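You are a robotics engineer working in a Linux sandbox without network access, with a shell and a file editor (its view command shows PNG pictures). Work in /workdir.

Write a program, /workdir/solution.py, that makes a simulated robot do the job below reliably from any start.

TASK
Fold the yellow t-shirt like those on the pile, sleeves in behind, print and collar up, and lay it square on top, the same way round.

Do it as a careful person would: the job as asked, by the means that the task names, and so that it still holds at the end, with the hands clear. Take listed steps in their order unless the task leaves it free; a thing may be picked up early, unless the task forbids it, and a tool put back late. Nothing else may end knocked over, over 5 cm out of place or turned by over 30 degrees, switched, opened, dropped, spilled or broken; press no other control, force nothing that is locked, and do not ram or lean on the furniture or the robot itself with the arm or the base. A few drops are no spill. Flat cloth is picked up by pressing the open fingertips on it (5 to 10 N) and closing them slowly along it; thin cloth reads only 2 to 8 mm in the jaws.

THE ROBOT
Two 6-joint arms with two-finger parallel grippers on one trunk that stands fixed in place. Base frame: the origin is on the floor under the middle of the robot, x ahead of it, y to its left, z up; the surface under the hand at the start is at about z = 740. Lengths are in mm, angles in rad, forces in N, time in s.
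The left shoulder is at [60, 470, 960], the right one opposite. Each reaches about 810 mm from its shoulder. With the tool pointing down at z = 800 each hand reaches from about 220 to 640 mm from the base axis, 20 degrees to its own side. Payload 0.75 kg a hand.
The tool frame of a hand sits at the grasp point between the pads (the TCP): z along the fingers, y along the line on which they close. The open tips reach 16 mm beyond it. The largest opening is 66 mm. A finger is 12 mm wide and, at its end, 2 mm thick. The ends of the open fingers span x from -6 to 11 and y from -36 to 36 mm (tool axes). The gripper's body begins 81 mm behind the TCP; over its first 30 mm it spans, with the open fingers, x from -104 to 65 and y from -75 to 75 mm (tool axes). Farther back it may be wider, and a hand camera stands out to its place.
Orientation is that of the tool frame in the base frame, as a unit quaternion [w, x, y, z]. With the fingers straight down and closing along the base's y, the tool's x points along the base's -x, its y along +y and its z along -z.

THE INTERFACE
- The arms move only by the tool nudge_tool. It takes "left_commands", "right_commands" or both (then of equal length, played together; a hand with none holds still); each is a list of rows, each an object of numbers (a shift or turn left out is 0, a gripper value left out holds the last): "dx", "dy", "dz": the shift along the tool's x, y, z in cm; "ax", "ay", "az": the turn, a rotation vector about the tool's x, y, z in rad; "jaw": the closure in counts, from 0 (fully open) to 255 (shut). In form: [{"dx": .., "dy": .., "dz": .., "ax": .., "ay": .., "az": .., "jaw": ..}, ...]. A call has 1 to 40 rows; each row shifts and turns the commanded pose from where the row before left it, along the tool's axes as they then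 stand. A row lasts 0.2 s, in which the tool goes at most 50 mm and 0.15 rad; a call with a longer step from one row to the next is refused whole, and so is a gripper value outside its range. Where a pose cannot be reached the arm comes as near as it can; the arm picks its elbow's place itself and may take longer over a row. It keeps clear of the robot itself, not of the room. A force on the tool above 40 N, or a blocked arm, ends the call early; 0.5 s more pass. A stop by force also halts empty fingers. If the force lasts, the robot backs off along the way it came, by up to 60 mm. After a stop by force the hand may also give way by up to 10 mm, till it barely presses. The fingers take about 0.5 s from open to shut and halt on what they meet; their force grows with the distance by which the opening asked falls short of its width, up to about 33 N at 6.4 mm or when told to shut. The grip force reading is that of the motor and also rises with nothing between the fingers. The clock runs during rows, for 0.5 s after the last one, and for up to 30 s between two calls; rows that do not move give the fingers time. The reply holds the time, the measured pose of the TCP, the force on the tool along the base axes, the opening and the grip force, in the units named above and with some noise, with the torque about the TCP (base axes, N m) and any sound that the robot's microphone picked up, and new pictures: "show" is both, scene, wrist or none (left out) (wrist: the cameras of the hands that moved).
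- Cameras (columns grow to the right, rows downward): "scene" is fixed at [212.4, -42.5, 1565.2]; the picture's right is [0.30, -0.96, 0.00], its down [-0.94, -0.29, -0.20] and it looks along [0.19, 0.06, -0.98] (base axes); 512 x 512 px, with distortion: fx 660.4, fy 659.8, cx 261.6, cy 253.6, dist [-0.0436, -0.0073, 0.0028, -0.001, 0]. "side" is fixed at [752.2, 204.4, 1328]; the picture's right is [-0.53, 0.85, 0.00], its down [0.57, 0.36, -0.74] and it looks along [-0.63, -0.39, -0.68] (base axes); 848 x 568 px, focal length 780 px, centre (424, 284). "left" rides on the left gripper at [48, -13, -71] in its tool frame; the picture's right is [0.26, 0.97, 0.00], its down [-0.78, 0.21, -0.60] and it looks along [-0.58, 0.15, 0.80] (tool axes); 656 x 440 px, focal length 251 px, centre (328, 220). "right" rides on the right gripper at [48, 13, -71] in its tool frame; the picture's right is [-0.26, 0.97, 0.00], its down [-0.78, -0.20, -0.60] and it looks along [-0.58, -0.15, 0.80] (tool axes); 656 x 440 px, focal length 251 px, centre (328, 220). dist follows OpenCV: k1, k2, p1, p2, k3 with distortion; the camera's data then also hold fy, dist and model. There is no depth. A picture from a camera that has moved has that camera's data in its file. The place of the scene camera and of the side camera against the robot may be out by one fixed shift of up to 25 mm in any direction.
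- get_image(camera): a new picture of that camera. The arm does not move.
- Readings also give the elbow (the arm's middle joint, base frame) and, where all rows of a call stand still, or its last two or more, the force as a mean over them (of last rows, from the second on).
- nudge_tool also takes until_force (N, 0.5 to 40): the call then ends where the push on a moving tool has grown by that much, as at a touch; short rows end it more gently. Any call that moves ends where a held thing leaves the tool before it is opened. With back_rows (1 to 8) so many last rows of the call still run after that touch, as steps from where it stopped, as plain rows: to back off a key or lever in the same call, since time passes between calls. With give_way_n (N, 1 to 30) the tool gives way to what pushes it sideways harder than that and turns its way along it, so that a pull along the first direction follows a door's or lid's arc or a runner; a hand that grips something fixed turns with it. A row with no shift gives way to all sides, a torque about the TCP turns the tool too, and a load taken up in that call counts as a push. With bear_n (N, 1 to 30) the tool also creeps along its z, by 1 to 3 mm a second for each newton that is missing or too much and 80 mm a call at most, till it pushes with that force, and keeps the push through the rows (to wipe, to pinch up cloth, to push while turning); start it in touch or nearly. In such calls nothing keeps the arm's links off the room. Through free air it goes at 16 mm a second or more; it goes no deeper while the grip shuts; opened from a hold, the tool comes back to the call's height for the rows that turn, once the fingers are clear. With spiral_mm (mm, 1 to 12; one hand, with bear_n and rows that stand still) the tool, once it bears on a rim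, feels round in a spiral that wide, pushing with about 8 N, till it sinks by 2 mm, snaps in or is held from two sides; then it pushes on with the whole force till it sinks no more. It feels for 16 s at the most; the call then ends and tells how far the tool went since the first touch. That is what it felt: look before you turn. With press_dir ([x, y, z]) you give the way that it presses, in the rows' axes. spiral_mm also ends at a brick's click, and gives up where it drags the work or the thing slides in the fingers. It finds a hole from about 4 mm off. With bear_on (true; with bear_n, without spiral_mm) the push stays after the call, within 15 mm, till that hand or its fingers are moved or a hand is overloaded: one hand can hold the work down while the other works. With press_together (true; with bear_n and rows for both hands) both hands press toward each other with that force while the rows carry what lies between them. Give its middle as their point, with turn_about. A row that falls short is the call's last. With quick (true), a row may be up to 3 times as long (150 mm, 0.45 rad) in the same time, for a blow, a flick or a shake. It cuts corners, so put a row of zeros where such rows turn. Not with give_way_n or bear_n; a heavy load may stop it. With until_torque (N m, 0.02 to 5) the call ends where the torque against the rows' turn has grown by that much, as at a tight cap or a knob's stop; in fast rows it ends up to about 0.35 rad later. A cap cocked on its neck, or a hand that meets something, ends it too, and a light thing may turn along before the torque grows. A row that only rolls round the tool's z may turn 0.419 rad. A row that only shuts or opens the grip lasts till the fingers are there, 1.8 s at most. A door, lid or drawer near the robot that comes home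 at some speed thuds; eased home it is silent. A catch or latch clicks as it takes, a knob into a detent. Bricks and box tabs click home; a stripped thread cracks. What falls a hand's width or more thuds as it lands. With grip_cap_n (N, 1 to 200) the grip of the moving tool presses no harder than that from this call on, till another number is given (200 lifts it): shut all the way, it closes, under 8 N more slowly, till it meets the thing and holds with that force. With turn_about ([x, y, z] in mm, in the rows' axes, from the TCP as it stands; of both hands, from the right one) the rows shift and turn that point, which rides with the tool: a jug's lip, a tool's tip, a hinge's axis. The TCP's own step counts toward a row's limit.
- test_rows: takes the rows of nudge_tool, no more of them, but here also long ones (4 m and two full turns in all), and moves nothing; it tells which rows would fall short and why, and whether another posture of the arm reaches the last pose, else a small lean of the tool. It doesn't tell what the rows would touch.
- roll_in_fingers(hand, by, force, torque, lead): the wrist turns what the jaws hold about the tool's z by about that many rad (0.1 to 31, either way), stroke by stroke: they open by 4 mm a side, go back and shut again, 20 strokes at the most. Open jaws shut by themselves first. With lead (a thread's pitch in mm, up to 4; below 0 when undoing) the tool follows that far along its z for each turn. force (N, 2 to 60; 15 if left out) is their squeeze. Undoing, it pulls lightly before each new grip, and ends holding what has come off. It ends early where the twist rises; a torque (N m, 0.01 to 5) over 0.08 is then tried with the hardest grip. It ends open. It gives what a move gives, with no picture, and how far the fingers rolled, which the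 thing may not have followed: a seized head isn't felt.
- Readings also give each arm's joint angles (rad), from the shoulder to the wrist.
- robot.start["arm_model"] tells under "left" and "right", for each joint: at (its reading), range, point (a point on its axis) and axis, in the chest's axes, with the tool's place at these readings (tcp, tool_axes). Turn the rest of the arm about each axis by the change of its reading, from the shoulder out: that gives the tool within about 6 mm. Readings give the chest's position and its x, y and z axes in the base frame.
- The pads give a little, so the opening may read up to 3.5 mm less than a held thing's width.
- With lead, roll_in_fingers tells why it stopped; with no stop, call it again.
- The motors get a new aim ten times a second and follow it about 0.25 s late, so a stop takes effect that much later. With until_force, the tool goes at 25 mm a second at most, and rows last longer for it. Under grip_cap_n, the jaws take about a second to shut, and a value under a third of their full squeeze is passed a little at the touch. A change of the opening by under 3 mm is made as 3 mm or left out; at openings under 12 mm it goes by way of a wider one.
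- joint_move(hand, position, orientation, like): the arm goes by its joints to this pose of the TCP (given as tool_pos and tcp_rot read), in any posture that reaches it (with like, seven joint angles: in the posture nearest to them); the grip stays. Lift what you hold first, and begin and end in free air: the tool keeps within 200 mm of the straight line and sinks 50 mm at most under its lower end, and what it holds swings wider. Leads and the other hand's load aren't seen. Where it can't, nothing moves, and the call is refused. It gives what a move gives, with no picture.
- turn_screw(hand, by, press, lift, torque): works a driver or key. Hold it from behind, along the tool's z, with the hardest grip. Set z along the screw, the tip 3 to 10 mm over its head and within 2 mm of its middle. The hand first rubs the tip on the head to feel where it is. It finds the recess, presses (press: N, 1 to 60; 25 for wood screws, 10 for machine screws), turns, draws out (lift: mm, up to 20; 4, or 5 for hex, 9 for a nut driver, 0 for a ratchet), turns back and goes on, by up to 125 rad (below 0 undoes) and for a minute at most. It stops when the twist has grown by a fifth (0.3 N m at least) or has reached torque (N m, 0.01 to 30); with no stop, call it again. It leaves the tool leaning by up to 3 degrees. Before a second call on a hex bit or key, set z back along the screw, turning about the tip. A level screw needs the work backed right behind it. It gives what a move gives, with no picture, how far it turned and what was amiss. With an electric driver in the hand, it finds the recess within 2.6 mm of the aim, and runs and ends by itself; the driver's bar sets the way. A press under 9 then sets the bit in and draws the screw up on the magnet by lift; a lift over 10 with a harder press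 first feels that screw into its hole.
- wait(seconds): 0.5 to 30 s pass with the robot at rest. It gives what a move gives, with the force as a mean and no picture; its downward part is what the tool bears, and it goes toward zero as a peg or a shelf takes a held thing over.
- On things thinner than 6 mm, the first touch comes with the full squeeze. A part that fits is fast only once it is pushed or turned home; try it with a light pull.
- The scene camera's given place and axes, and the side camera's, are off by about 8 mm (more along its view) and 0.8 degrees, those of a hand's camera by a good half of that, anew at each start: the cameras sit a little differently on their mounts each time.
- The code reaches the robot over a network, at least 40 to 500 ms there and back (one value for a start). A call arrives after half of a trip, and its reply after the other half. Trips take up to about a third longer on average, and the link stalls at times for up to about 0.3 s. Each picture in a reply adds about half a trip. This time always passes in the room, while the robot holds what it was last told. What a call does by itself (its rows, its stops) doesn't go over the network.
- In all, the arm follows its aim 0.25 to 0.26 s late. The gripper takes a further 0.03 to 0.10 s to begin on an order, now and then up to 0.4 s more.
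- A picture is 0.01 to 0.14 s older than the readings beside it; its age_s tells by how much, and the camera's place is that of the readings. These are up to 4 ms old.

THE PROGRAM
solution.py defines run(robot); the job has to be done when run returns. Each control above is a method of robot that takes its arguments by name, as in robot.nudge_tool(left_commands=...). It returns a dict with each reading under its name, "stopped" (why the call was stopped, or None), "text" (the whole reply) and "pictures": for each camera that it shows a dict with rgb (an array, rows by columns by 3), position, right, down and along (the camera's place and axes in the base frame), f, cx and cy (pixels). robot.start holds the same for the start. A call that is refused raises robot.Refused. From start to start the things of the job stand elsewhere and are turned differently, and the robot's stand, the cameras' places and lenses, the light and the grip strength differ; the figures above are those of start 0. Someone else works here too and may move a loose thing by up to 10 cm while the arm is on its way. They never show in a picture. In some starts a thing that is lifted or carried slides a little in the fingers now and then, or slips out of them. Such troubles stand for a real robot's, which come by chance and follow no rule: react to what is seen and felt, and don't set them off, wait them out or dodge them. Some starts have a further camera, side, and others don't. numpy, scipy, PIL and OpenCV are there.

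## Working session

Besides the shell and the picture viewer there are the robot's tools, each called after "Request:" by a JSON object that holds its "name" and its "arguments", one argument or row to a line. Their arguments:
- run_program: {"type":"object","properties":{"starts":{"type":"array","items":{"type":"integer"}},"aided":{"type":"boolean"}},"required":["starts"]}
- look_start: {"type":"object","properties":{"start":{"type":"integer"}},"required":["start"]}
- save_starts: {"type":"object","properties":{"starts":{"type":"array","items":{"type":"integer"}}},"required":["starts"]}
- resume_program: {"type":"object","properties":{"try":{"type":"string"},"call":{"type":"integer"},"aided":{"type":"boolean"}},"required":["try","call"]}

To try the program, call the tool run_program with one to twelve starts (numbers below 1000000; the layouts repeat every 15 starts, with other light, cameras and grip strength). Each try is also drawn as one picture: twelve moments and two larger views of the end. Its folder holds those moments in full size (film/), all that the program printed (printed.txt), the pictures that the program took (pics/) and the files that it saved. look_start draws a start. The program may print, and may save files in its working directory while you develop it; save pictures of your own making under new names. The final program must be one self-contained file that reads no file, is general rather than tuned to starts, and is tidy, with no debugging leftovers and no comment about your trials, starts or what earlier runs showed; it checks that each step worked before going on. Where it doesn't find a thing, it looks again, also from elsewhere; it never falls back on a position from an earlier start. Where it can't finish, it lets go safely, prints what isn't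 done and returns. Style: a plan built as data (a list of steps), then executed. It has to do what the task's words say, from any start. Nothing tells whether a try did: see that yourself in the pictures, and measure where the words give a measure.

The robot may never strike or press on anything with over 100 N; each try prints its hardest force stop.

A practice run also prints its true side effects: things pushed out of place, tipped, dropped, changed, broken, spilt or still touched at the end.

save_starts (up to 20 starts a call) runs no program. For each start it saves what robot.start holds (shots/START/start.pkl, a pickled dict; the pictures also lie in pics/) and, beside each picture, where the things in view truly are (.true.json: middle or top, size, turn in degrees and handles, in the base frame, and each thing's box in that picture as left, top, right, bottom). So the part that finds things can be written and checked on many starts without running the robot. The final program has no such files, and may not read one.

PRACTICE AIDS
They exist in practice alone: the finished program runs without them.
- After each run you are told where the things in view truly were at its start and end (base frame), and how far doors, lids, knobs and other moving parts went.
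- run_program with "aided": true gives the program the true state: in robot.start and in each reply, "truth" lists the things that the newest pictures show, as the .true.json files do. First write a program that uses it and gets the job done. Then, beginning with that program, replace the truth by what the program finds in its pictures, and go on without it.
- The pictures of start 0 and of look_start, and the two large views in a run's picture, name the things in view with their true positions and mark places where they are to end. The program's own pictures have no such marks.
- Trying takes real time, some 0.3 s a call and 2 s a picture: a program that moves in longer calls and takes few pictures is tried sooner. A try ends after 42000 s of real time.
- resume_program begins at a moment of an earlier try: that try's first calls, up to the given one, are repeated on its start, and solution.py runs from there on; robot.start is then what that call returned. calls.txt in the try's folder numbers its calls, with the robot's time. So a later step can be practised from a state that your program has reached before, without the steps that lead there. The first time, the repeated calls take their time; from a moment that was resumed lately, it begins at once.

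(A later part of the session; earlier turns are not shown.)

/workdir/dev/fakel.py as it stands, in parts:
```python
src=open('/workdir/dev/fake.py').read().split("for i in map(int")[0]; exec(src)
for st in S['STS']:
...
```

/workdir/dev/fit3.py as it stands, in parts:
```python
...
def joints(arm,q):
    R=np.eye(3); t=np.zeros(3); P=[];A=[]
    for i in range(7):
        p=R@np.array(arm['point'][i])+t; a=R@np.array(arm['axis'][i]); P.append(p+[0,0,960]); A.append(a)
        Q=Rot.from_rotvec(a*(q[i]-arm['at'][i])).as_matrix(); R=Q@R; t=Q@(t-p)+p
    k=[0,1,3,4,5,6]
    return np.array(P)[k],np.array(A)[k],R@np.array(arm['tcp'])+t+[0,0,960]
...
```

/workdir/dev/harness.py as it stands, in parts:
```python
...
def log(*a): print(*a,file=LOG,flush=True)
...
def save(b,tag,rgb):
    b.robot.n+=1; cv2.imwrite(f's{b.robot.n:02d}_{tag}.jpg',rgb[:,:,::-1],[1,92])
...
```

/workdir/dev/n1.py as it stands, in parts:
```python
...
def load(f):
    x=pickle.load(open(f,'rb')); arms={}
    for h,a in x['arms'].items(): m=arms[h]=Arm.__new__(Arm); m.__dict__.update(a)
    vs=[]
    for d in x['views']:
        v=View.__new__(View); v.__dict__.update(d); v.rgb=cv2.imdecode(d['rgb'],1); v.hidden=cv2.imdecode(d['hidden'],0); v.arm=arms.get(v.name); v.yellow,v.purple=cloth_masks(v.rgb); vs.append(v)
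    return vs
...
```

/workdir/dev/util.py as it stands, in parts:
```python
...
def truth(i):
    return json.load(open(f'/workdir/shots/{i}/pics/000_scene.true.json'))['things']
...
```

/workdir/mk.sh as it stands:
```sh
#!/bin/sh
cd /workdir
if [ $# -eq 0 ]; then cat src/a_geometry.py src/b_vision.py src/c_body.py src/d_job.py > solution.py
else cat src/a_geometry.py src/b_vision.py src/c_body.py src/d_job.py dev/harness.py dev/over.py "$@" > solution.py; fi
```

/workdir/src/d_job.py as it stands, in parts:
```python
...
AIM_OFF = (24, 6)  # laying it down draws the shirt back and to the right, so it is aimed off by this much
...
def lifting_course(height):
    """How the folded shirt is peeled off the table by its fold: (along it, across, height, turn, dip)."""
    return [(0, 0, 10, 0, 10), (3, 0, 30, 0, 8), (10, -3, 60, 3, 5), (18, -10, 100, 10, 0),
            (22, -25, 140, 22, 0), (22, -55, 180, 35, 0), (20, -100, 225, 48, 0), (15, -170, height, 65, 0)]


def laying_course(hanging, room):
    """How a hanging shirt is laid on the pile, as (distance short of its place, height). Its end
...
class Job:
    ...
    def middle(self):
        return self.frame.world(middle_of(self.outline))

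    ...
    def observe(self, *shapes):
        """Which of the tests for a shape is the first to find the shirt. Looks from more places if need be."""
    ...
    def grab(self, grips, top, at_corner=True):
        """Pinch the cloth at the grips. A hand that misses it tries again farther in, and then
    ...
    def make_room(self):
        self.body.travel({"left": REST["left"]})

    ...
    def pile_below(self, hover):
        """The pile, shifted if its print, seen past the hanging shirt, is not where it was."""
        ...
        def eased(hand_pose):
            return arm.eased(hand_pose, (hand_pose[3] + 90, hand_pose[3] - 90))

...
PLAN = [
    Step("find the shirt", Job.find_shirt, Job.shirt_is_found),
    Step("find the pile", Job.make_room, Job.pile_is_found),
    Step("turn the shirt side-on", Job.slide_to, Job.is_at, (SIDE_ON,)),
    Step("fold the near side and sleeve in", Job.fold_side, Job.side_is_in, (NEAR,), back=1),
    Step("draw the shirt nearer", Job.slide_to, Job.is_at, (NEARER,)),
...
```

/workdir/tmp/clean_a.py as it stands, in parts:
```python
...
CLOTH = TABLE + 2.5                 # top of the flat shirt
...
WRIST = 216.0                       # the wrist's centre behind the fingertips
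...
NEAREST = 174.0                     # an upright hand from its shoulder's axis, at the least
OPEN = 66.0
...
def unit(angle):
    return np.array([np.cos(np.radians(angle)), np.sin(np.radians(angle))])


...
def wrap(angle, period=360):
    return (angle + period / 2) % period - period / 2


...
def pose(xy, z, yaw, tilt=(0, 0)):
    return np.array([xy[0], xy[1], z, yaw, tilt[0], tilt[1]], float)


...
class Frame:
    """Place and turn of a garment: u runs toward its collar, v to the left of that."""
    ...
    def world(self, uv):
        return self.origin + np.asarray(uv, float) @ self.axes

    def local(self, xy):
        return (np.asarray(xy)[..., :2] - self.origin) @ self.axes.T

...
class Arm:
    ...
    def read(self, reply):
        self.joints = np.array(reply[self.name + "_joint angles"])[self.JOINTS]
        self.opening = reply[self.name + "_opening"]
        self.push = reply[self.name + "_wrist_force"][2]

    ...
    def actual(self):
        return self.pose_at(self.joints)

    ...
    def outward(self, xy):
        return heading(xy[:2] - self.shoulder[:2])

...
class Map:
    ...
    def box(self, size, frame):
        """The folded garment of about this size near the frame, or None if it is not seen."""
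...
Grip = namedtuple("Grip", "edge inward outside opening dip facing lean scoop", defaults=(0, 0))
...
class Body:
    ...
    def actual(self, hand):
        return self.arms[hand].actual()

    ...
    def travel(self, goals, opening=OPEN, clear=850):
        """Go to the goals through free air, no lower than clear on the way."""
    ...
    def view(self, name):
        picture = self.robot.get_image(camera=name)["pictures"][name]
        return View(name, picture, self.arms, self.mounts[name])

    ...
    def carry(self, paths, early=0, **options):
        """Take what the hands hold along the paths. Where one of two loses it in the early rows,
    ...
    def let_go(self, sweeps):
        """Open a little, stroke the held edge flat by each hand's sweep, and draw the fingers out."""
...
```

View /workdir/tmp/m.png

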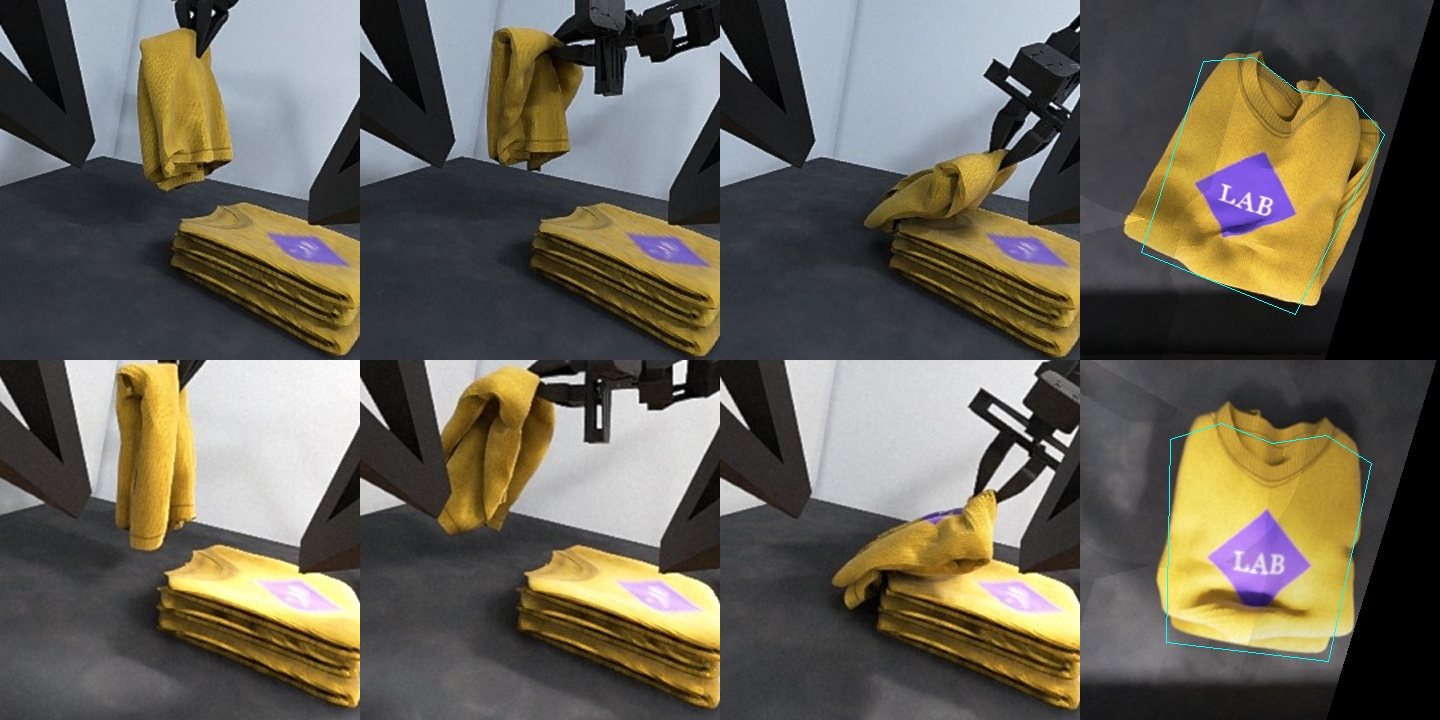

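```bash
cd /workdir; cat dev/fake.py; cat dev/v34.py; ls shots | head -30; ls dev
```

```text
"""Kinematic dry run: a fake robot that follows its commands and draws a flat shirt."""
import sys,os,pickle,numpy as np,cv2,copy
sys.path.insert(0,'/workdir/dev'); from util import load,truth
from scipy.spatial.transform import Rotation as Rot
os.makedirs('/workdir/tmp/fake',exist_ok=True); os.chdir('/workdir/tmp/fake')
S={}; exec(compile(open('/workdir/solution.py').read(),'solution.py','exec'),S); S['PRESSED']=0
class Refused(Exception): pass
class Fake:
    Refused=Refused
    def __init__(s,i):
        s.start=load(i); s.start['truth']=s.T=truth(i); s.arms={h:S['Arm'](h,s.start) for h in('left','right')}; s.t=0; s.op={'left':66,'right':66}; s.warn=set(); s.shape=S['SHIRT']; s.stage=0; s.grab=0; s.ptop=800
        t=s.T[0]; c=np.array(t['own_corners'])[:,:2]; s.F=S['Frame']((c[0]+c[1])/2,S['heading'](c[1]-c[0])-90)
        T2=__import__('json').load(open(f'/workdir/shots/{i}/pics/000_right.true.json'))['things']; p=max([t for t in s.T+T2 if t['name'].startswith('folded')],key=lambda t:t['centre'][2]); s.P=S['Frame'](p['centre'],p['yaw']+90)
        s.cam={}
        for h,a in s.arms.items():
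            p,R=a.forward(a.joints)[:2]; c=s.start['pictures'][h]; s.cam[h]=(R.T@(c['position']-p),R.T@np.array([c['right'],c['down'],c['along']]).T)
    def reply(s):
        r=dict(stopped=None,time_s=s.t,text='',pictures={},truth=s.T)
        for h,a in s.arms.items(): r.update({h+'_joint angles':np.insert(a.joints,2,0),h+'_opening':max(s.op[h],3),h+'_wrist_force':[0,0,9],h+'_grip_force':0})
        return r
    def wait(s,seconds): return s.reply()
    def nudge_tool(s,left_commands=None,right_commands=None,**kw):
        C={h:c for h,c in(('left',left_commands),('right',right_commands)) if c}; n=len(next(iter(C.values()))); assert all(len(c)==n for c in C.values()) and n<=40
        before={h:a.actual() for h,a in s.arms.items()}
        for k in range(n):
            for h,c in C.items():
                r=c[k]; a=s.arms[h]; p,R=a.forward(a.joints)[:2]; d=np.array([r['dx'],r['dy'],r['dz']])*10; w=np.array([r['ax'],r['ay'],r['az']])
                if np.linalg.norm(d)>50 or np.linalg.norm(w)>.15: raise Refused(f'long row {d} {w}')
                p=p+R@d; R=R@Rot.from_rotvec(w).as_matrix(); f=R[:,2]; tilt=np.degrees(np.arccos(np.clip(-f[2],-1,1)))*S['unit'](S['heading'](f)); yaw=S['heading'](S['turn']([-tilt[1],tilt[0],0])@-R[:,0]); tip=p+16*f
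                P=S['pose'](tip,tip[2],yaw,tilt); a.joints=a.joints_for(P,a.joints); rng=np.array(s.start['arm_model'][h]['range'])[a.JOINTS]
                if a.shortfall(P)>6: s.warn.add((h,'short',int(a.shortfall(P)),tuple(P.round(-1))))
                if ((a.joints<rng[:,0]+.05)|(a.joints>rng[:,1]-.05)).any(): s.warn.add((h,'joint',tuple(a.joints.round(1)),tuple(P.round(-1))))
                if 'jaw' in r:
                    s.op[h]=66*(1-r['jaw']/255)
                    if s.op[h]<1: s.grab=1
                    elif s.grab and h=='right':
                        s.grab=0; s.stage+=1; s.shape=[S['ONE_SIDE_IN'],S['STRIP'].polygon(),S['PACKET'].polygon(),S['PACKET'].polygon()*.001][s.stage-1]
                        if s.stage==3: s.F=S['Frame'](s.F.world((88,0)),s.F.yaw)
                        if s.stage==4: s.ptop=825
            bl,br=[a.balls()[6:] for a in s.arms.values()]; g=min(np.linalg.norm(p-q)-r1-r2 for p,r1 in bl for q,r2 in br)
            if g<-72: s.warn.add(('near',int(g),tuple(s.arms['left'].actual()[:3].round(-1)),tuple(s.arms['right'].actual()[:3].round(-1))))
        if kw.get('bear_n') and len(C)==2 and not s.grab:
            A=np.array([before[h][:2] for h in C]); B=np.array([s.arms[h].actual()[:2] for h in C]); dy=S['wrap'](S['heading'](B[1]-B[0])-S['heading'](A[1]-A[0])); s.F=S['Frame'].placing(s.F.local(A.mean(0)),B.mean(0),s.F.yaw+dy)
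        s.t+=n*.2+.5; return s.reply()
    def get_image(s,camera):
        c=dict(s.start['pictures'][camera])
        if camera in s.arms:
            a=s.arms[camera]; p,R=a.forward(a.joints)[:2]; c['position']=p+R@s.cam[camera][0]; c['right'],c['down'],c['along']=(R@s.cam[camera][1]).T
        c['rgb']=np.full(c['rgb'].shape,60,np.uint8); v=S['View'](camera,c,{},np.zeros(6)); H,W=c['rgb'].shape[:2]; ray=v.rays(np.stack(np.meshgrid(np.arange(0,W,2.),np.arange(0,H,2.)),-1).reshape(-1,2)); im=np.full((len(ray),3),60,np.uint8)
        im[S['signed_distance'](s.F.local(v.ground(ray,742.5)),s.shape)*SG>0]=(200,160,55); uv=s.P.local(v.ground(ray,s.ptop)); im[(abs(uv)<(114,94)).all(1)]=(200,160,55); im[abs(uv-(-25,0)).sum(1)<50]=(130,80,210)
        c['rgb']=cv2.resize(im.reshape(H//2,W//2,3),(W,H)); r=s.reply(); r['pictures']={camera:c}; return r
SG=np.sign(S['signed_distance'](np.array([[200,0.]]),S['SHIRT']))[0]
for i in map(int,sys.argv[1:]):
    r=Fake(i); S['run'](r); print(i,'time',round(r.t),'warnings',len(r.warn))
    for w in sorted(r.warn,key=str)[:int(os.environ.get('NW',8))]: print('   ',str(w).replace('np.float64',''))
VARIANTS={}
def setup(v): pass
0
1
10
11
12
13
14
2
3
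4
5
6
7
8
9
air.py
cal.py
common.py
cor.py
dumped.py
e1.py
e10.py
e11.py
e12.py
e13.py
e2.py
e3.py
e4.py
e5.py
e6.py
e7.py
e8.py
e9.py
eye.py
fake.py
fakel.py
fe.py
fem.py
fem2.py
fin.py
fit1.py
fit2.py
fit3.py
fit4.py
flap.py
grip.py
halfstat.py
harness.py
hem.py
judge.py
k1.py
k2.py
lib0.py
lib1.py
mkl.py
mkres.py
mks.py
mont.py
n1.py
n2.py
near.py
off.py
over.py
r.sh
row.py
seq.py
sheet.py
slip.py
util.py
v16.py
v18.py
v27.py
v31.py
v32.py
v33.py
v34.py
v35.py
x1.py
x2.py
x3.py
x4.py
```

```bash
cd /workdir; cat > dev/v39.py <<'E'
VARIANTS={k:dict(eye=1,snap=78,tilt=45) for k in range(15)}
def setup(v): pass
def eye(j,tag):
    if V.get('eye'): save(j.body,'eye'+tag,j.body.view('left').rgb[::-1,::-1])
def lay(self):
    body,arm=self.body,self.body.arms['right']; self.observe(self.seen_as_it_was); self.make_room(); packet=self.box
    self.grab({'right':Grip(packet.frame.world((0,-7)),packet.frame.yaw,6,OPEN,10,-90,scoop=24)},CLOTH+6.5,at_corner=False)
    start=body.actual('right'); bite,aside=packet.frame.local(start); log('bite',bite,aside)
    hanging,held=packet.length-bite,Frame(start,packet.frame.yaw); box,top,_=self.pile
    yaw=start[3]+180+wrap(box.frame.yaw-packet.frame.yaw); eased=lambda p:arm.eased(p,(p[3]+90,p[3]-90)); U=unit(box.frame.yaw)
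    u,v=np.add(V.get('aim',AIM_OFF),((box.length-packet.length)/2+bite,-aside))
    room=np.linalg.norm(box.frame.world((u,0))-arm.shoulder[:2])-NEAREST; u-=min(room,0); room=max(room,0); log('room',room)
    def P(d,h,t=0):
        t=min(t,np.degrees(np.arcsin(np.clip((d+room)/WRIST,0,1))))
        return eased(pose(box.frame.world((u+d,v)),top+4+h,yaw,t*U))
    lift=[eased(pose(held.world((a,b)),start[2]+height,start[3]+turned,dip*unit(held.yaw+turned))) for a,b,height,turned,dip in lifting_course(top+hanging+29-start[2])]
    body.carry({'right':lift[:4]},step=18); body.carry({'right':lift[4:]},step=20); H=P(hanging+25,hanging+25)
    body.carry({'right':[pose((430,min(H[1],-260)),H[2],(lift[-1][3]+yaw)/2)]},step=18); self.pile_below(H)
    if V.get('eye'): body.travel({'left':body.arms['left'].eased(pose((box.middle()[0]+60,max(box.middle()[1]+290,-120)),930,-90,48*unit(-90)))}); eye(self,'a')
    if V.get('snap'):
        out=arm.outward(H); A=pose(H[:2]+30*unit(out),H[2]+10,yaw+wrap(out-box.frame.yaw),V['snap']*unit(out)); log('snap',A); body.carry({'right':[A]*3},step=18); eye(self,'snap')
    T=V.get('tilt',0); course=laying_course(hanging,room)
    path=[P(d,h,T*np.clip((d-V.get('upto',20))/V.get('ramp',80),0,1)) for d,h in course]; log([int(np.linalg.norm(p[4:])) for p in path])
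    body.carry({'right':path[:1]*2},step=18); eye(self,'b')
    for a,c in [(1,10),(10,21)] if V.get('eye') else [(1,21)]: body.carry({'right':path[a:c]},piece=4,step=25); eye(self,f'l{c}')
    body.let_go({'right':-min(35,room)*U})
    if V.get('eye'): self.make_room()
PLAN[9]=PLAN[9]._replace(act=lay)
E
./mk.sh dev/v39.py; (NW=6 OMP_NUM_THREADS=1 python3 dev/fake.py 0 1 2 3 4 5 6 7 > tmp/f1.txt 2>&1 &  NW=6 OMP_NUM_THREADS=1 python3 dev/fake.py 8 9 10 11 12 13 14 > tmp/f2.txt 2>&1; wait); cat tmp/f1.txt tmp/f2.txt | cut -c1-200
```

```text
0 time 422 warnings 3
    ('left', 'short', 7, ((570.0), (250.0), (820.0), (-120.0), (-0.0), (0.0)))
    ('right', 'joint', ((0.1), (-0.1), (2.4), (1.6), (0.1), (-3.3)), ((460.0), (-410.0), (900.0), (100.0), (40.0), (10.0)))
    ('right', 'short', 7, ((560.0), (-70.0), (770.0), (90.0), (0.0), (30.0)))
Gave up: 'Job' object has no attribute 'pviews'. Not done: lay the shirt on the pile; smooth it out; leave it neat, with no crease in the print.
1 time 320 warnings 118
    ('left', 'short', 7, ((570.0), (250.0), (820.0), (-120.0), (-0.0), (0.0)))
    ('right', 'joint', ((-0.0), (-0.1), (1.7), (3.1), (-1.5), (-4.4)), ((400.0), (-490.0), (1030.0), (70.0), (0.0), (-0.0)))
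    ('right', 'joint', ((-0.0), (-0.1), (1.8), (3.7), (-1.5), (-4.8)), ((390.0), (-370.0), (1050.0), (90.0), (0.0), (30.0)))
    ('right', 'joint', ((-0.0), (0.1), (1.5), (3.2), (-1.6), (-5.1)), ((440.0), (-470.0), (1030.0), (110.0), (-0.0), (0.0)))
    ('right', 'joint', ((-0.0), (0.2), (1.3), (3.2), (-1.7), (-5.5)), ((460.0), (-460.0), (1020.0), (140.0), (-10.0), (10.0)))
    ('right', 'joint', ((-0.0), (0.2), (1.4), (3.2), (-1.6), (-5.2)), ((450.0), (-470.0), (1030.0), (120.0), (-0.0), (0.0)))
Gave up: 'Job' object has no attribute 'pviews'. Not done: lay the shirt on the pile; smooth it out; leave it neat, with no crease in the print.
2 time 320 warnings 3
    ('left', 'short', 7, ((570.0), (250.0), (820.0), (-120.0), (-0.0), (0.0)))
    ('right', 'joint', ((-0.0), (-0.2), (2.5), (1.8), (0.1), (-3.4)), ((440.0), (-470.0), (900.0), (90.0), (50.0), (0.0)))
    ('right', 'short', 7, ((560.0), (-70.0), (770.0), (90.0), (0.0), (30.0)))
Gave up: 'Job' object has no attribute 'pviews'. Not done: lay the shirt on the pile; smooth it out; leave it neat, with no crease in the print.
3 time 316 warnings 130
    ('left', 'short', 7, ((570.0), (250.0), (810.0), (-120.0), (-0.0), (0.0)))
    ('right', 'joint', ((0.1), (0.1), (1.5), (3.2), (-1.5), (-4.0)), ((450.0), (-400.0), (1040.0), (60.0), (0.0), (0.0)))
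    ('right', 'joint', ((0.2), (0.1), (1.4), (3.2), (-1.6), (-4.3)), ((460.0), (-390.0), (1040.0), (70.0), (0.0), (0.0)))
    ('right', 'joint', ((0.2), (0.1), (1.5), (3.1), (-1.5), (-4.1)), ((450.0), (-390.0), (1030.0), (60.0), (0.0), (0.0)))
    ('right', 'joint', ((0.2), (0.1), (1.5), (3.2), (-1.5), (-4.1)), ((450.0), (-390.0), (1040.0), (70.0), (0.0), (0.0)))
    ('right', 'joint', ((0.2), (0.2), (1.3), (3.2), (-1.6), (-4.6)), ((470.0), (-380.0), (1030.0), (90.0), (-0.0), (0.0)))
Gave up: 'Job' object has no attribute 'pviews'. Not done: lay the shirt on the pile; smooth it out; leave it neat, with no crease in the print.
4 time 318 warnings 133
    ('left', 'short', 6, ((570.0), (250.0), (820.0), (-120.0), (-0.0), (0.0)))
    ('right', 'joint', ((0.3), (-0.0), (1.6), (3.2), (-1.5), (-4.2)), ((400.0), (-350.0), (1030.0), (80.0), (0.0), (0.0)))
    ('right', 'joint', ((0.3), (-0.0), (1.6), (3.2), (-1.5), (-4.3)), ((400.0), (-350.0), (1030.0), (90.0), (-0.0), (0.0)))
    ('right', 'joint', ((0.3), (-0.1), (1.7), (3.1), (-1.5), (-3.9)), ((380.0), (-360.0), (1030.0), (60.0), (0.0), (0.0)))
    ('right', 'joint', ((0.3), (-0.1), (1.7), (3.2), (-1.5), (-3.9)), ((380.0), (-370.0), (1040.0), (60.0), (0.0), (0.0)))
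    ('right', 'joint', ((0.3), (-0.1), (1.7), (3.2), (-1.5), (-4.0)), ((390.0), (-360.0), (1040.0), (70.0), (0.0), (0.0)))
Gave up: 'Job' object has no attribute 'pviews'. Not done: lay the shirt on the pile; smooth it out; leave it neat, with no crease in the print.
5 time 320 warnings 4
    ('left', 'short', 7, ((570.0), (250.0), (820.0), (-120.0), (-0.0), (0.0)))
    ('right', 'short', 13, ((560.0), (-70.0), (770.0), (90.0), (-0.0), (20.0)))
    ('right', 'short', 8, ((550.0), (-70.0), (770.0), (90.0), (-0.0), (20.0)))
    ('right', 'short', 8, ((560.0), (-70.0), (780.0), (90.0), (0.0), (20.0)))
Gave up: 'Job' object has no attribute 'pviews'. Not done: lay the shirt on the pile; smooth it out; leave it neat, with no crease in the print.
6 time 322 warnings 130
    ('left', 'short', 7, ((570.0), (250.0), (820.0), (-120.0), (-0.0), (0.0)))
    ('right', 'joint', ((-0.0), (-0.0), (1.7), (3.5), (-1.5), (-4.5)), ((410.0), (-400.0), (1040.0), (70.0), (0.0), (20.0)))
    ('right', 'joint', ((-0.0), (-0.5), (2.0), (3.1), (-1.2), (-2.6)), ((350.0), (-480.0), (1060.0), (-30.0), (20.0), (-0.0)))
    ('right', 'joint', ((-0.0), (-0.5), (2.1), (3.1), (-1.2), (-2.7)), ((350.0), (-480.0), (1060.0), (-30.0), (20.0), (-0.0)))
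    ('right', 'joint', ((-0.0), (0.1), (1.5), (2.9), (-1.5), (-4.6)), ((460.0), (-530.0), (1010.0), (80.0), (0.0), (-10.0)))
    ('right', 'joint', ((-0.0), (0.1), (1.6), (3.1), (-1.5), (-4.7)), ((450.0), (-490.0), (1010.0), (90.0), (0.0), (-0.0)))
Gave up: 'Job' object has no attribute 'pviews'. Not done: lay the shirt on the pile; smooth it out; leave it neat, with no crease in the print.
7 time 319 warnings 122
    ('left', 'short', 7, ((570.0), (250.0), (820.0), (-120.0), (-0.0), (0.0)))
    ('right', 'joint', ((0.1), (-0.1), (1.7), (3.2), (-1.5), (-4.4)), ((380.0), (-410.0), (1030.0), (80.0), (-0.0), (0.0)))
    ('right', 'joint', ((0.1), (-0.1), (1.7), (3.2), (-1.5), (-4.5)), ((380.0), (-410.0), (1030.0), (90.0), (-0.0), (0.0)))
    ('right', 'joint', ((0.1), (-0.1), (1.7), (3.2), (-1.5), (-4.6)), ((390.0), (-410.0), (1030.0), (90.0), (-0.0), (0.0)))
    ('right', 'joint', ((0.1), (-0.1), (1.8), (3.2), (-1.5), (-4.3)), ((380.0), (-420.0), (1040.0), (70.0), (0.0), (0.0)))
    ('right', 'joint', ((0.1), (-0.2), (1.8), (3.2), (-1.5), (-4.1)), ((370.0), (-430.0), (1040.0), (60.0), (0.0), (0.0)))
8 time 422 warnings 4
    ('left', 'short', 7, ((570.0), (250.0), (820.0), (-120.0), (-0.0), (0.0)))
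    ('right', 'short', 13, ((560.0), (-70.0), (770.0), (90.0), (-0.0), (20.0)))
    ('right', 'short', 8, ((550.0), (-70.0), (770.0), (90.0), (-0.0), (20.0)))
    ('right', 'short', 8, ((560.0), (-70.0), (780.0), (90.0), (0.0), (30.0)))
Gave up: 'Job' object has no attribute 'pviews'. Not done: lay the shirt on the pile; smooth it out; leave it neat, with no crease in the print.
9 time 320 warnings 5
    ('left', 'short', 7, ((570.0), (250.0), (820.0), (-120.0), (-0.0), (0.0)))
    ('right', 'joint', ((0.3), (-0.2), (2.6), (1.7), (0.1), (-3.4)), ((400.0), (-360.0), (900.0), (110.0), (40.0), (20.0)))
    ('right', 'short', 13, ((560.0), (-70.0), (770.0), (90.0), (-0.0), (20.0)))
    ('right', 'short', 8, ((550.0), (-70.0), (770.0), (90.0), (-0.0), (20.0)))
    ('right', 'short', 8, ((560.0), (-70.0), (780.0), (90.0), (0.0), (30.0)))
Gave up: 'Job' object has no attribute 'pviews'. Not done: lay the shirt on the pile; smooth it out; leave it neat, with no crease in the print.
10 time 317 warnings 129
    ('left', 'short', 7, ((570.0), (250.0), (820.0), (-120.0), (-0.0), (0.0)))
    ('right', 'joint', ((0.3), (0.1), (1.4), (3.2), (-1.5), (-4.1)), ((440.0), (-350.0), (1040.0), (70.0), (0.0), (0.0)))
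    ('right', 'joint', ((0.3), (0.1), (1.5), (3.1), (-1.5), (-3.9)), ((430.0), (-340.0), (1030.0), (60.0), (0.0), (0.0)))
    ('right', 'joint', ((0.3), (0.1), (1.5), (3.2), (-1.5), (-3.9)), ((440.0), (-350.0), (1040.0), (60.0), (0.0), (0.0)))
    ('right', 'joint', ((0.3), (0.1), (1.5), (3.2), (-1.5), (-4.0)), ((440.0), (-350.0), (1040.0), (70.0), (0.0), (0.0)))
    ('right', 'joint', ((0.3), (0.2), (1.3), (3.2), (-1.6), (-4.5)), ((460.0), (-330.0), (1030.0), (90.0), (-0.0), (0.0)))
Gave up: 'Job' object has no attribute 'pviews'. Not done: lay the shirt on the pile; smooth it out; leave it neat, with no crease in the print.
11 time 320 warnings 132
    ('left', 'short', 7, ((570.0), (250.0), (820.0), (-120.0), (-0.0), (0.0)))
    ('right', 'joint', ((0.0), (0.1), (1.4), (3.2), (-1.6), (-4.3)), ((460.0), (-450.0), (1040.0), (70.0), (0.0), (0.0)))
    ('right', 'joint', ((0.0), (0.1), (1.5), (3.2), (-1.5), (-4.2)), ((460.0), (-450.0), (1040.0), (60.0), (0.0), (0.0)))
    ('right', 'joint', ((0.0), (0.2), (1.3), (3.2), (-1.6), (-4.6)), ((480.0), (-430.0), (1030.0), (90.0), (-0.0), (0.0)))
    ('right', 'joint', ((0.0), (0.2), (1.4), (3.2), (-1.6), (-4.4)), ((470.0), (-440.0), (1040.0), (70.0), (0.0), (0.0)))
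    ('right', 'joint', ((0.0), (0.2), (1.4), (3.2), (-1.6), (-4.5)), ((470.0), (-440.0), (1030.0), (80.0), (-0.0), (0.0)))
Gave up: 'Job' object has no attribute 'pviews'. Not done: lay the shirt on the pile; smooth it out; leave it neat, with no crease in the print.
12 time 319 warnings 132
    ('left', 'short', 6, ((570.0), (250.0), (820.0), (-120.0), (-0.0), (0.0)))
    ('right', 'joint', ((0.1), (-0.1), (1.7), (3.2), (-1.5), (-4.1)), ((380.0), (-420.0), (1040.0), (60.0), (0.0), (0.0)))
    ('right', 'joint', ((0.1), (-0.1), (1.7), (3.2), (-1.5), (-4.2)), ((390.0), (-410.0), (1040.0), (70.0), (0.0), (0.0)))
    ('right', 'joint', ((0.1), (-0.1), (1.7), (3.2), (-1.5), (-4.3)), ((390.0), (-410.0), (1040.0), (70.0), (0.0), (0.0)))
    ('right', 'joint', ((0.2), (-0.0), (1.6), (3.2), (-1.5), (-4.5)), ((400.0), (-400.0), (1030.0), (90.0), (-0.0), (0.0)))
    ('right', 'joint', ((0.2), (-0.0), (1.6), (3.2), (-1.5), (-4.6)), ((410.0), (-390.0), (1030.0), (90.0), (-0.0), (0.0)))
Gave up: 'Job' object has no attribute 'pviews'. Not done: lay the shirt on the pile; smooth it out; leave it neat, with no crease in the print.
13 time 319 warnings 135
    ('left', 'short', 7, ((570.0), (250.0), (820.0), (-120.0), (-0.0), (0.0)))
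    ('right', 'joint', ((0.2), (-0.0), (1.6), (3.2), (-1.5), (-4.3)), ((410.0), (-380.0), (1030.0), (80.0), (0.0), (0.0)))
    ('right', 'joint', ((0.2), (-0.0), (1.7), (3.2), (-1.5), (-4.2)), ((400.0), (-390.0), (1040.0), (70.0), (0.0), (0.0)))
    ('right', 'joint', ((0.2), (-0.1), (1.7), (3.2), (-1.5), (-4.0)), ((390.0), (-400.0), (1040.0), (60.0), (0.0), (0.0)))
    ('right', 'joint', ((0.2), (-0.1), (1.7), (3.2), (-1.5), (-4.1)), ((400.0), (-390.0), (1040.0), (70.0), (0.0), (0.0)))
    ('right', 'joint', ((0.2), (0.0), (1.6), (3.2), (-1.5), (-4.4)), ((410.0), (-380.0), (1030.0), (90.0), (-0.0), (0.0)))
Gave up: 'Job' object has no attribute 'pviews'. Not done: lay the shirt on the pile; smooth it out; leave it neat, with no crease in the print.
14 time 320 warnings 5
    ('left', 'short', 7, ((570.0), (250.0), (820.0), (-120.0), (-0.0), (0.0)))
    ('right', 'joint', ((0.3), (0.3), (1.8), (-3.0), (0.3), (1.5)), ((650.0), (-300.0), (1010.0), (100.0), (70.0), (20.0)))
    ('right', 'joint', ((0.3), (0.3), (1.8), (-3.1), (0.3), (1.5)), ((650.0), (-290.0), (1010.0), (100.0), (70.0), (20.0)))
    ('right', 'joint', ((0.3), (0.3), (1.8), (-3.1), (0.4), (1.6)), ((650.0), (-300.0), (1010.0), (110.0), (80.0), (20.0)))
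    ('right', 'short', 7, ((560.0), (-60.0), (770.0), (90.0), (0.0), (30.0)))
```

```bash
cd /workdir; python3 - <<'E'
import sys,json,numpy as np
sys.path.insert(0,'dev'); from util import load,truth
s=load(0); print(np.round(s['arm_model']['right']['range'],2).tolist())
for i in range(15):
    T=truth(i)+json.load(open(f'shots/{i}/pics/000_right.true.json'))['things']; p=max([t for t in T if t['name'].startswith('folded')],key=lambda t:t['centre'][2]); c=p['centre']
    print(i,c,'U',p['yaw']+90,'out',round(np.degrees(np.arctan2(c[1]+470,c[0]-60))))
E
python3 - <<'E'
import re
s=open('/workdir/dev/v39.py').read()
s=s.replace("""        t=min(t,np.degrees(np.arcsin(np.clip((d+room)/WRIST,0,1))))
""","""        t=min(t,np.degrees(np.arcsin(np.clip((d-20)/WRIST,0,1))))
""")
s=s.replace("out=arm.outward(H); A=pose(H[:2]+30*unit(out),H[2]+10,yaw+wrap(out-box.frame.yaw),V['snap']*unit(out))","A=pose((560,-290),H[2]+10,yaw+wrap(-30-box.frame.yaw),V['snap']*unit(-30))")
s=s.replace("T*np.clip((d-V.get('upto',20))/V.get('ramp',80),0,1)","T")
s=s.replace("(box.middle()[0]+60,max(box.middle()[1]+290,-120)),930,-90,48*unit(-90)))}); eye(self,'a')","(box.middle()[0]+60,max(box.middle()[1]+290,-120)),930,-90,48*unit(-90)))}); eye(self,'a')")
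open('/workdir/dev/v39.py','w').write(s)
s=open('/workdir/dev/fake.py').read()
if 'singular' not in s:
    s=s.replace("                if 'jaw' in r:","                if abs(a.joints[4])<.25: s.warn.add((h,'singular',round(a.joints[4],2),tuple(P.round(-1))))\n                if 'jaw' in r:")
    open('/workdir/dev/fake.py','w').write(s)
E
```

```text
[[-3.05, 3.05], [-1.82, 1.22], [0.0, 0.0], [0.03, 3.11], [-3.05, 3.05], [-1.83, 2.2], [-3.05, 3.05]]
0 [393.0, -441.0, 792.0] U 11.0 out 5
1 [373.0, -454.0, 792.0] U -23.0 out 3
2 [368.0, -488.0, 792.0] U 2.0 out -3
3 [412.0, -341.0, 792.0] U -10.0 out 20
4 [351.0, -304.0, 792.0] U 2.0 out 30
5 [323.0, -476.0, 792.0] U 1.0 out -1
6 [437.0, -528.0, 792.0] U -25.0 out -9
7 [334.0, -373.0, 792.0] U -21.0 out 19
8 [465.0, -332.0, 792.0] U 21.0 out 19
9 [339.0, -400.0, 792.0] U 21.0 out 14
10 [399.0, -294.0, 792.0] U -5.0 out 27
11 [421.0, -396.0, 792.0] U -15.0 out 12
12 [352.0, -350.0, 792.0] U 6.0 out 22
13 [359.0, -326.0, 792.0] U 15.0 out 26
14 [462.0, -299.0, 792.0] U -7.0 out 23
```

```bash
cd /workdir; python3 - <<'E'
s=open('/workdir/dev/v39.py').read()
s=s.replace("(box.middle()[0]+60,max(box.middle()[1]+290,-120)),930,-90,48*unit(-90)","(520,max(box.middle()[1]+330,-50)),910,-90,52*unit(-90)")
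s=s.replace("{'left':body.arms['left'].eased(pose((520,max(box.middle()[1]+330,-50)),910,-90,52*unit(-90)))}","{'left':pose((500,max(box.middle()[1]+330,-50)),910,-95,52*unit(-95))}")
open('/workdir/dev/v39.py','w').write(s)
E
./mk.sh dev/v39.py; (NW=9 OMP_NUM_THREADS=1 python3 dev/fake.py 0 1 2 5 6 > tmp/f1.txt 2>&1 &  NW=9 OMP_NUM_THREADS=1 python3 dev/fake.py 7 8 9 10 14 > tmp/f2.txt 2>&1; wait); cat tmp/f1.txt tmp/f2.txt | grep -v "short', [6-9],\|short', 13" | cut -c1-170; cat tmp/fake/log.txt | tail -5 | cut -c1-200
```

```text
0 time 424 warnings 12
    ('left', 'singular', (0.18), ((290.0), (80.0), (750.0), (-90.0), (10.0), (-20.0)))
    ('left', 'singular', (0.19), ((290.0), (80.0), (750.0), (-90.0), (10.0), (-20.0)))
    ('left', 'singular', (0.2), ((290.0), (80.0), (760.0), (-90.0), (10.0), (-20.0)))
    ('left', 'singular', (0.22), ((290.0), (80.0), (770.0), (-90.0), (10.0), (-20.0)))
    ('left', 'singular', (0.23), ((280.0), (80.0), (760.0), (-90.0), (10.0), (-20.0)))
    ('right', 'singular', (0.21), ((290.0), (-70.0), (750.0), (90.0), (10.0), (20.0)))
    ('right', 'singular', (0.22), ((290.0), (-70.0), (750.0), (90.0), (10.0), (20.0)))
Gave up: 'Job' object has no attribute 'pviews'. Not done: lay the shirt on the pile; smooth it out; leave it neat, with no crease in the print.
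1 time 321 warnings 12
    ('left', 'singular', (0.18), ((290.0), (80.0), (750.0), (-90.0), (10.0), (-20.0)))
    ('left', 'singular', (0.19), ((290.0), (80.0), (750.0), (-90.0), (10.0), (-20.0)))
    ('left', 'singular', (0.2), ((290.0), (80.0), (760.0), (-90.0), (10.0), (-20.0)))
    ('left', 'singular', (0.22), ((290.0), (80.0), (770.0), (-90.0), (10.0), (-20.0)))
    ('left', 'singular', (0.23), ((280.0), (80.0), (760.0), (-90.0), (10.0), (-20.0)))
Gave up: 'Job' object has no attribute 'pviews'. Not done: lay the shirt on the pile; smooth it out; leave it neat, with no crease in the print.
2 time 322 warnings 12
    ('left', 'singular', (0.18), ((290.0), (80.0), (750.0), (-90.0), (10.0), (-20.0)))
    ('left', 'singular', (0.19), ((290.0), (80.0), (750.0), (-90.0), (10.0), (-20.0)))
    ('left', 'singular', (0.2), ((290.0), (80.0), (760.0), (-90.0), (10.0), (-20.0)))
    ('left', 'singular', (0.22), ((290.0), (80.0), (770.0), (-90.0), (10.0), (-20.0)))
    ('left', 'singular', (0.23), ((280.0), (80.0), (760.0), (-90.0), (10.0), (-20.0)))
    ('right', 'singular', (0.21), ((290.0), (-70.0), (750.0), (90.0), (10.0), (20.0)))
    ('right', 'singular', (0.21), ((510.0), (-470.0), (940.0), (90.0), (40.0), (0.0)))
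Gave up: 'Job' object has no attribute 'pviews'. Not done: lay the shirt on the pile; smooth it out; leave it neat, with no crease in the print.
5 time 322 warnings 14
    ('left', 'singular', (0.18), ((290.0), (80.0), (750.0), (-90.0), (10.0), (-20.0)))
    ('left', 'singular', (0.19), ((290.0), (80.0), (750.0), (-90.0), (10.0), (-20.0)))
    ('left', 'singular', (0.2), ((290.0), (80.0), (760.0), (-90.0), (10.0), (-20.0)))
    ('left', 'singular', (0.22), ((290.0), (80.0), (770.0), (-90.0), (10.0), (-20.0)))
    ('left', 'singular', (0.23), ((280.0), (80.0), (760.0), (-90.0), (10.0), (-20.0)))
Gave up: 'Job' object has no attribute 'pviews'. Not done: lay the shirt on the pile; smooth it out; leave it neat, with no crease in the print.
6 time 324 warnings 13
    ('left', 'singular', (0.18), ((290.0), (80.0), (750.0), (-90.0), (10.0), (-20.0)))
    ('left', 'singular', (0.19), ((290.0), (80.0), (750.0), (-90.0), (10.0), (-20.0)))
    ('left', 'singular', (0.2), ((290.0), (80.0), (760.0), (-90.0), (10.0), (-20.0)))
    ('left', 'singular', (0.22), ((290.0), (80.0), (770.0), (-90.0), (10.0), (-20.0)))
    ('left', 'singular', (0.23), ((280.0), (80.0), (760.0), (-90.0), (10.0), (-20.0)))
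7 time 408 warnings 13
    ('left', 'singular', (0.18), ((290.0), (80.0), (750.0), (-90.0), (10.0), (-20.0)))
    ('left', 'singular', (0.19), ((290.0), (80.0), (750.0), (-90.0), (10.0), (-20.0)))
    ('left', 'singular', (0.2), ((290.0), (80.0), (760.0), (-90.0), (10.0), (-20.0)))
    ('left', 'singular', (0.22), ((290.0), (80.0), (770.0), (-90.0), (10.0), (-20.0)))
    ('left', 'singular', (0.23), ((280.0), (80.0), (760.0), (-90.0), (10.0), (-20.0)))
Gave up: 'Job' object has no attribute 'pviews'. Not done: lay the shirt on the pile; smooth it out; leave it neat, with no crease in the print.
8 time 324 warnings 13
    ('left', 'singular', (0.18), ((290.0), (80.0), (750.0), (-90.0), (10.0), (-20.0)))
    ('left', 'singular', (0.19), ((290.0), (80.0), (750.0), (-90.0), (10.0), (-20.0)))
    ('left', 'singular', (0.2), ((290.0), (80.0), (760.0), (-90.0), (10.0), (-20.0)))
    ('left', 'singular', (0.22), ((290.0), (80.0), (770.0), (-90.0), (10.0), (-20.0)))
    ('left', 'singular', (0.23), ((280.0), (80.0), (760.0), (-90.0), (10.0), (-20.0)))
Gave up: 'Job' object has no attribute 'pviews'. Not done: lay the shirt on the pile; smooth it out; leave it neat, with no crease in the print.
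9 time 323 warnings 15
    ('left', 'singular', (0.18), ((290.0), (80.0), (750.0), (-90.0), (10.0), (-20.0)))
    ('left', 'singular', (0.19), ((290.0), (80.0), (750.0), (-90.0), (10.0), (-20.0)))
    ('left', 'singular', (0.21), ((290.0), (80.0), (760.0), (-90.0), (10.0), (-20.0)))
    ('left', 'singular', (0.22), ((290.0), (80.0), (770.0), (-90.0), (10.0), (-20.0)))
    ('left', 'singular', (0.23), ((280.0), (80.0), (760.0), (-90.0), (10.0), (-20.0)))
Gave up: 'Job' object has no attribute 'pviews'. Not done: lay the shirt on the pile; smooth it out; leave it neat, with no crease in the print.
10 time 317 warnings 11
    ('left', 'singular', (0.18), ((290.0), (80.0), (750.0), (-90.0), (10.0), (-20.0)))
    ('left', 'singular', (0.19), ((290.0), (80.0), (750.0), (-90.0), (10.0), (-20.0)))
    ('left', 'singular', (0.21), ((290.0), (80.0), (760.0), (-90.0), (10.0), (-20.0)))
    ('left', 'singular', (0.22), ((290.0), (80.0), (770.0), (-90.0), (10.0), (-20.0)))
    ('left', 'singular', (0.23), ((280.0), (80.0), (760.0), (-90.0), (10.0), (-20.0)))
    ('right', 'singular', (0.21), ((290.0), (-70.0), (750.0), (90.0), (10.0), (20.0)))
    ('right', 'singular', (0.22), ((290.0), (-70.0), (750.0), (90.0), (10.0), (20.0)))
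Gave up: 'Job' object has no attribute 'pviews'. Not done: lay the shirt on the pile; smooth it out; leave it neat, with no crease in the print.
14 time 319 warnings 11
    ('left', 'singular', (0.18), ((290.0), (80.0), (750.0), (-90.0), (10.0), (-20.0)))
    ('left', 'singular', (0.19), ((290.0), (80.0), (750.0), (-90.0), (10.0), (-20.0)))
    ('left', 'singular', (0.2), ((290.0), (80.0), (760.0), (-90.0), (10.0), (-20.0)))
    ('left', 'singular', (0.22), ((290.0), (80.0), (770.0), (-90.0), (10.0), (-20.0)))
    ('left', 'singular', (0.23), ((280.0), (80.0), (760.0), (-90.0), (10.0), (-20.0)))
    ('right', 'singular', (0.21), ((290.0), (-70.0), (750.0), (90.0), (10.0), (20.0)))
    ('right', 'singular', (0.22), ((290.0), (-70.0), (750.0), (90.0), (10.0), (20.0)))

#287 t=314 w=3542 free>hold l [ 328.3  331.1 1019.5  -45.     0.2   -0.1] e[-1.7  1.1 -0.5] Fz9 o66.0
#288 t=314 w=3542 free>move l [ 328.3  331.1 1019.5  -45.     0.2   -0.1] e[-1.7  1.1 -0.5] Fz9 o66.0
#289 t=315 w=3542 free>hold r [ 474.5 -217.4 1048.8   90.1    0.2   30.3] e[-2.3 -2.2 -0.8] Fz9 o66.0
#290 t=316 w=3542 free>move r [ 474.5 -217.4 1048.8   90.1    0.2   30.3] e[-2.3 -2.2 -0.8] Fz9 o66.0
```

```bash
cd /workdir; sed -i 's/if abs(a.joints\[4\])<.25:/if abs(a.joints[4])<.25 and P[2]>820:/' dev/fake.py; sed -i "s/    r=Fake(i); S\['run'\](r)/    S.get('JOB',[]).clear(); r=Fake(i); S['run'](r)/" dev/fake.py;  (NW=9 OMP_NUM_THREADS=1 python3 dev/fake.py 0 2 5 6 > tmp/f1.txt 2>&1 &  NW=9 OMP_NUM_THREADS=1 python3 dev/fake.py 8 9 10 14 > tmp/f2.txt 2>&1; wait); cat tmp/f1.txt tmp/f2.txt | grep -v "short', [6-9],\|short', 13" | cut -c1-170
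```

```text
0 time 424 warnings 3
    ('right', 'singular', (0.23), ((530.0), (-400.0), (940.0), (100.0), (40.0), (10.0)))
2 time 425 warnings 4
    ('right', 'singular', (0.21), ((510.0), (-470.0), (940.0), (90.0), (40.0), (0.0)))
    ('right', 'singular', (0.24), ((520.0), (-470.0), (950.0), (90.0), (50.0), (0.0)))
5 time 424 warnings 6
    ('right', 'singular', (0.19), ((460.0), (-460.0), (940.0), (90.0), (40.0), (0.0)))
    ('right', 'singular', (0.21), ((480.0), (-460.0), (950.0), (90.0), (50.0), (0.0)))
6 time 421 warnings 4
8 time 425 warnings 4
9 time 424 warnings 6
    ('right', 'singular', (0.2), ((460.0), (-340.0), (940.0), (110.0), (40.0), (20.0)))
    ('right', 'singular', (0.23), ((480.0), (-330.0), (950.0), (110.0), (40.0), (20.0)))
10 time 413 warnings 2
14 time 415 warnings 2
```

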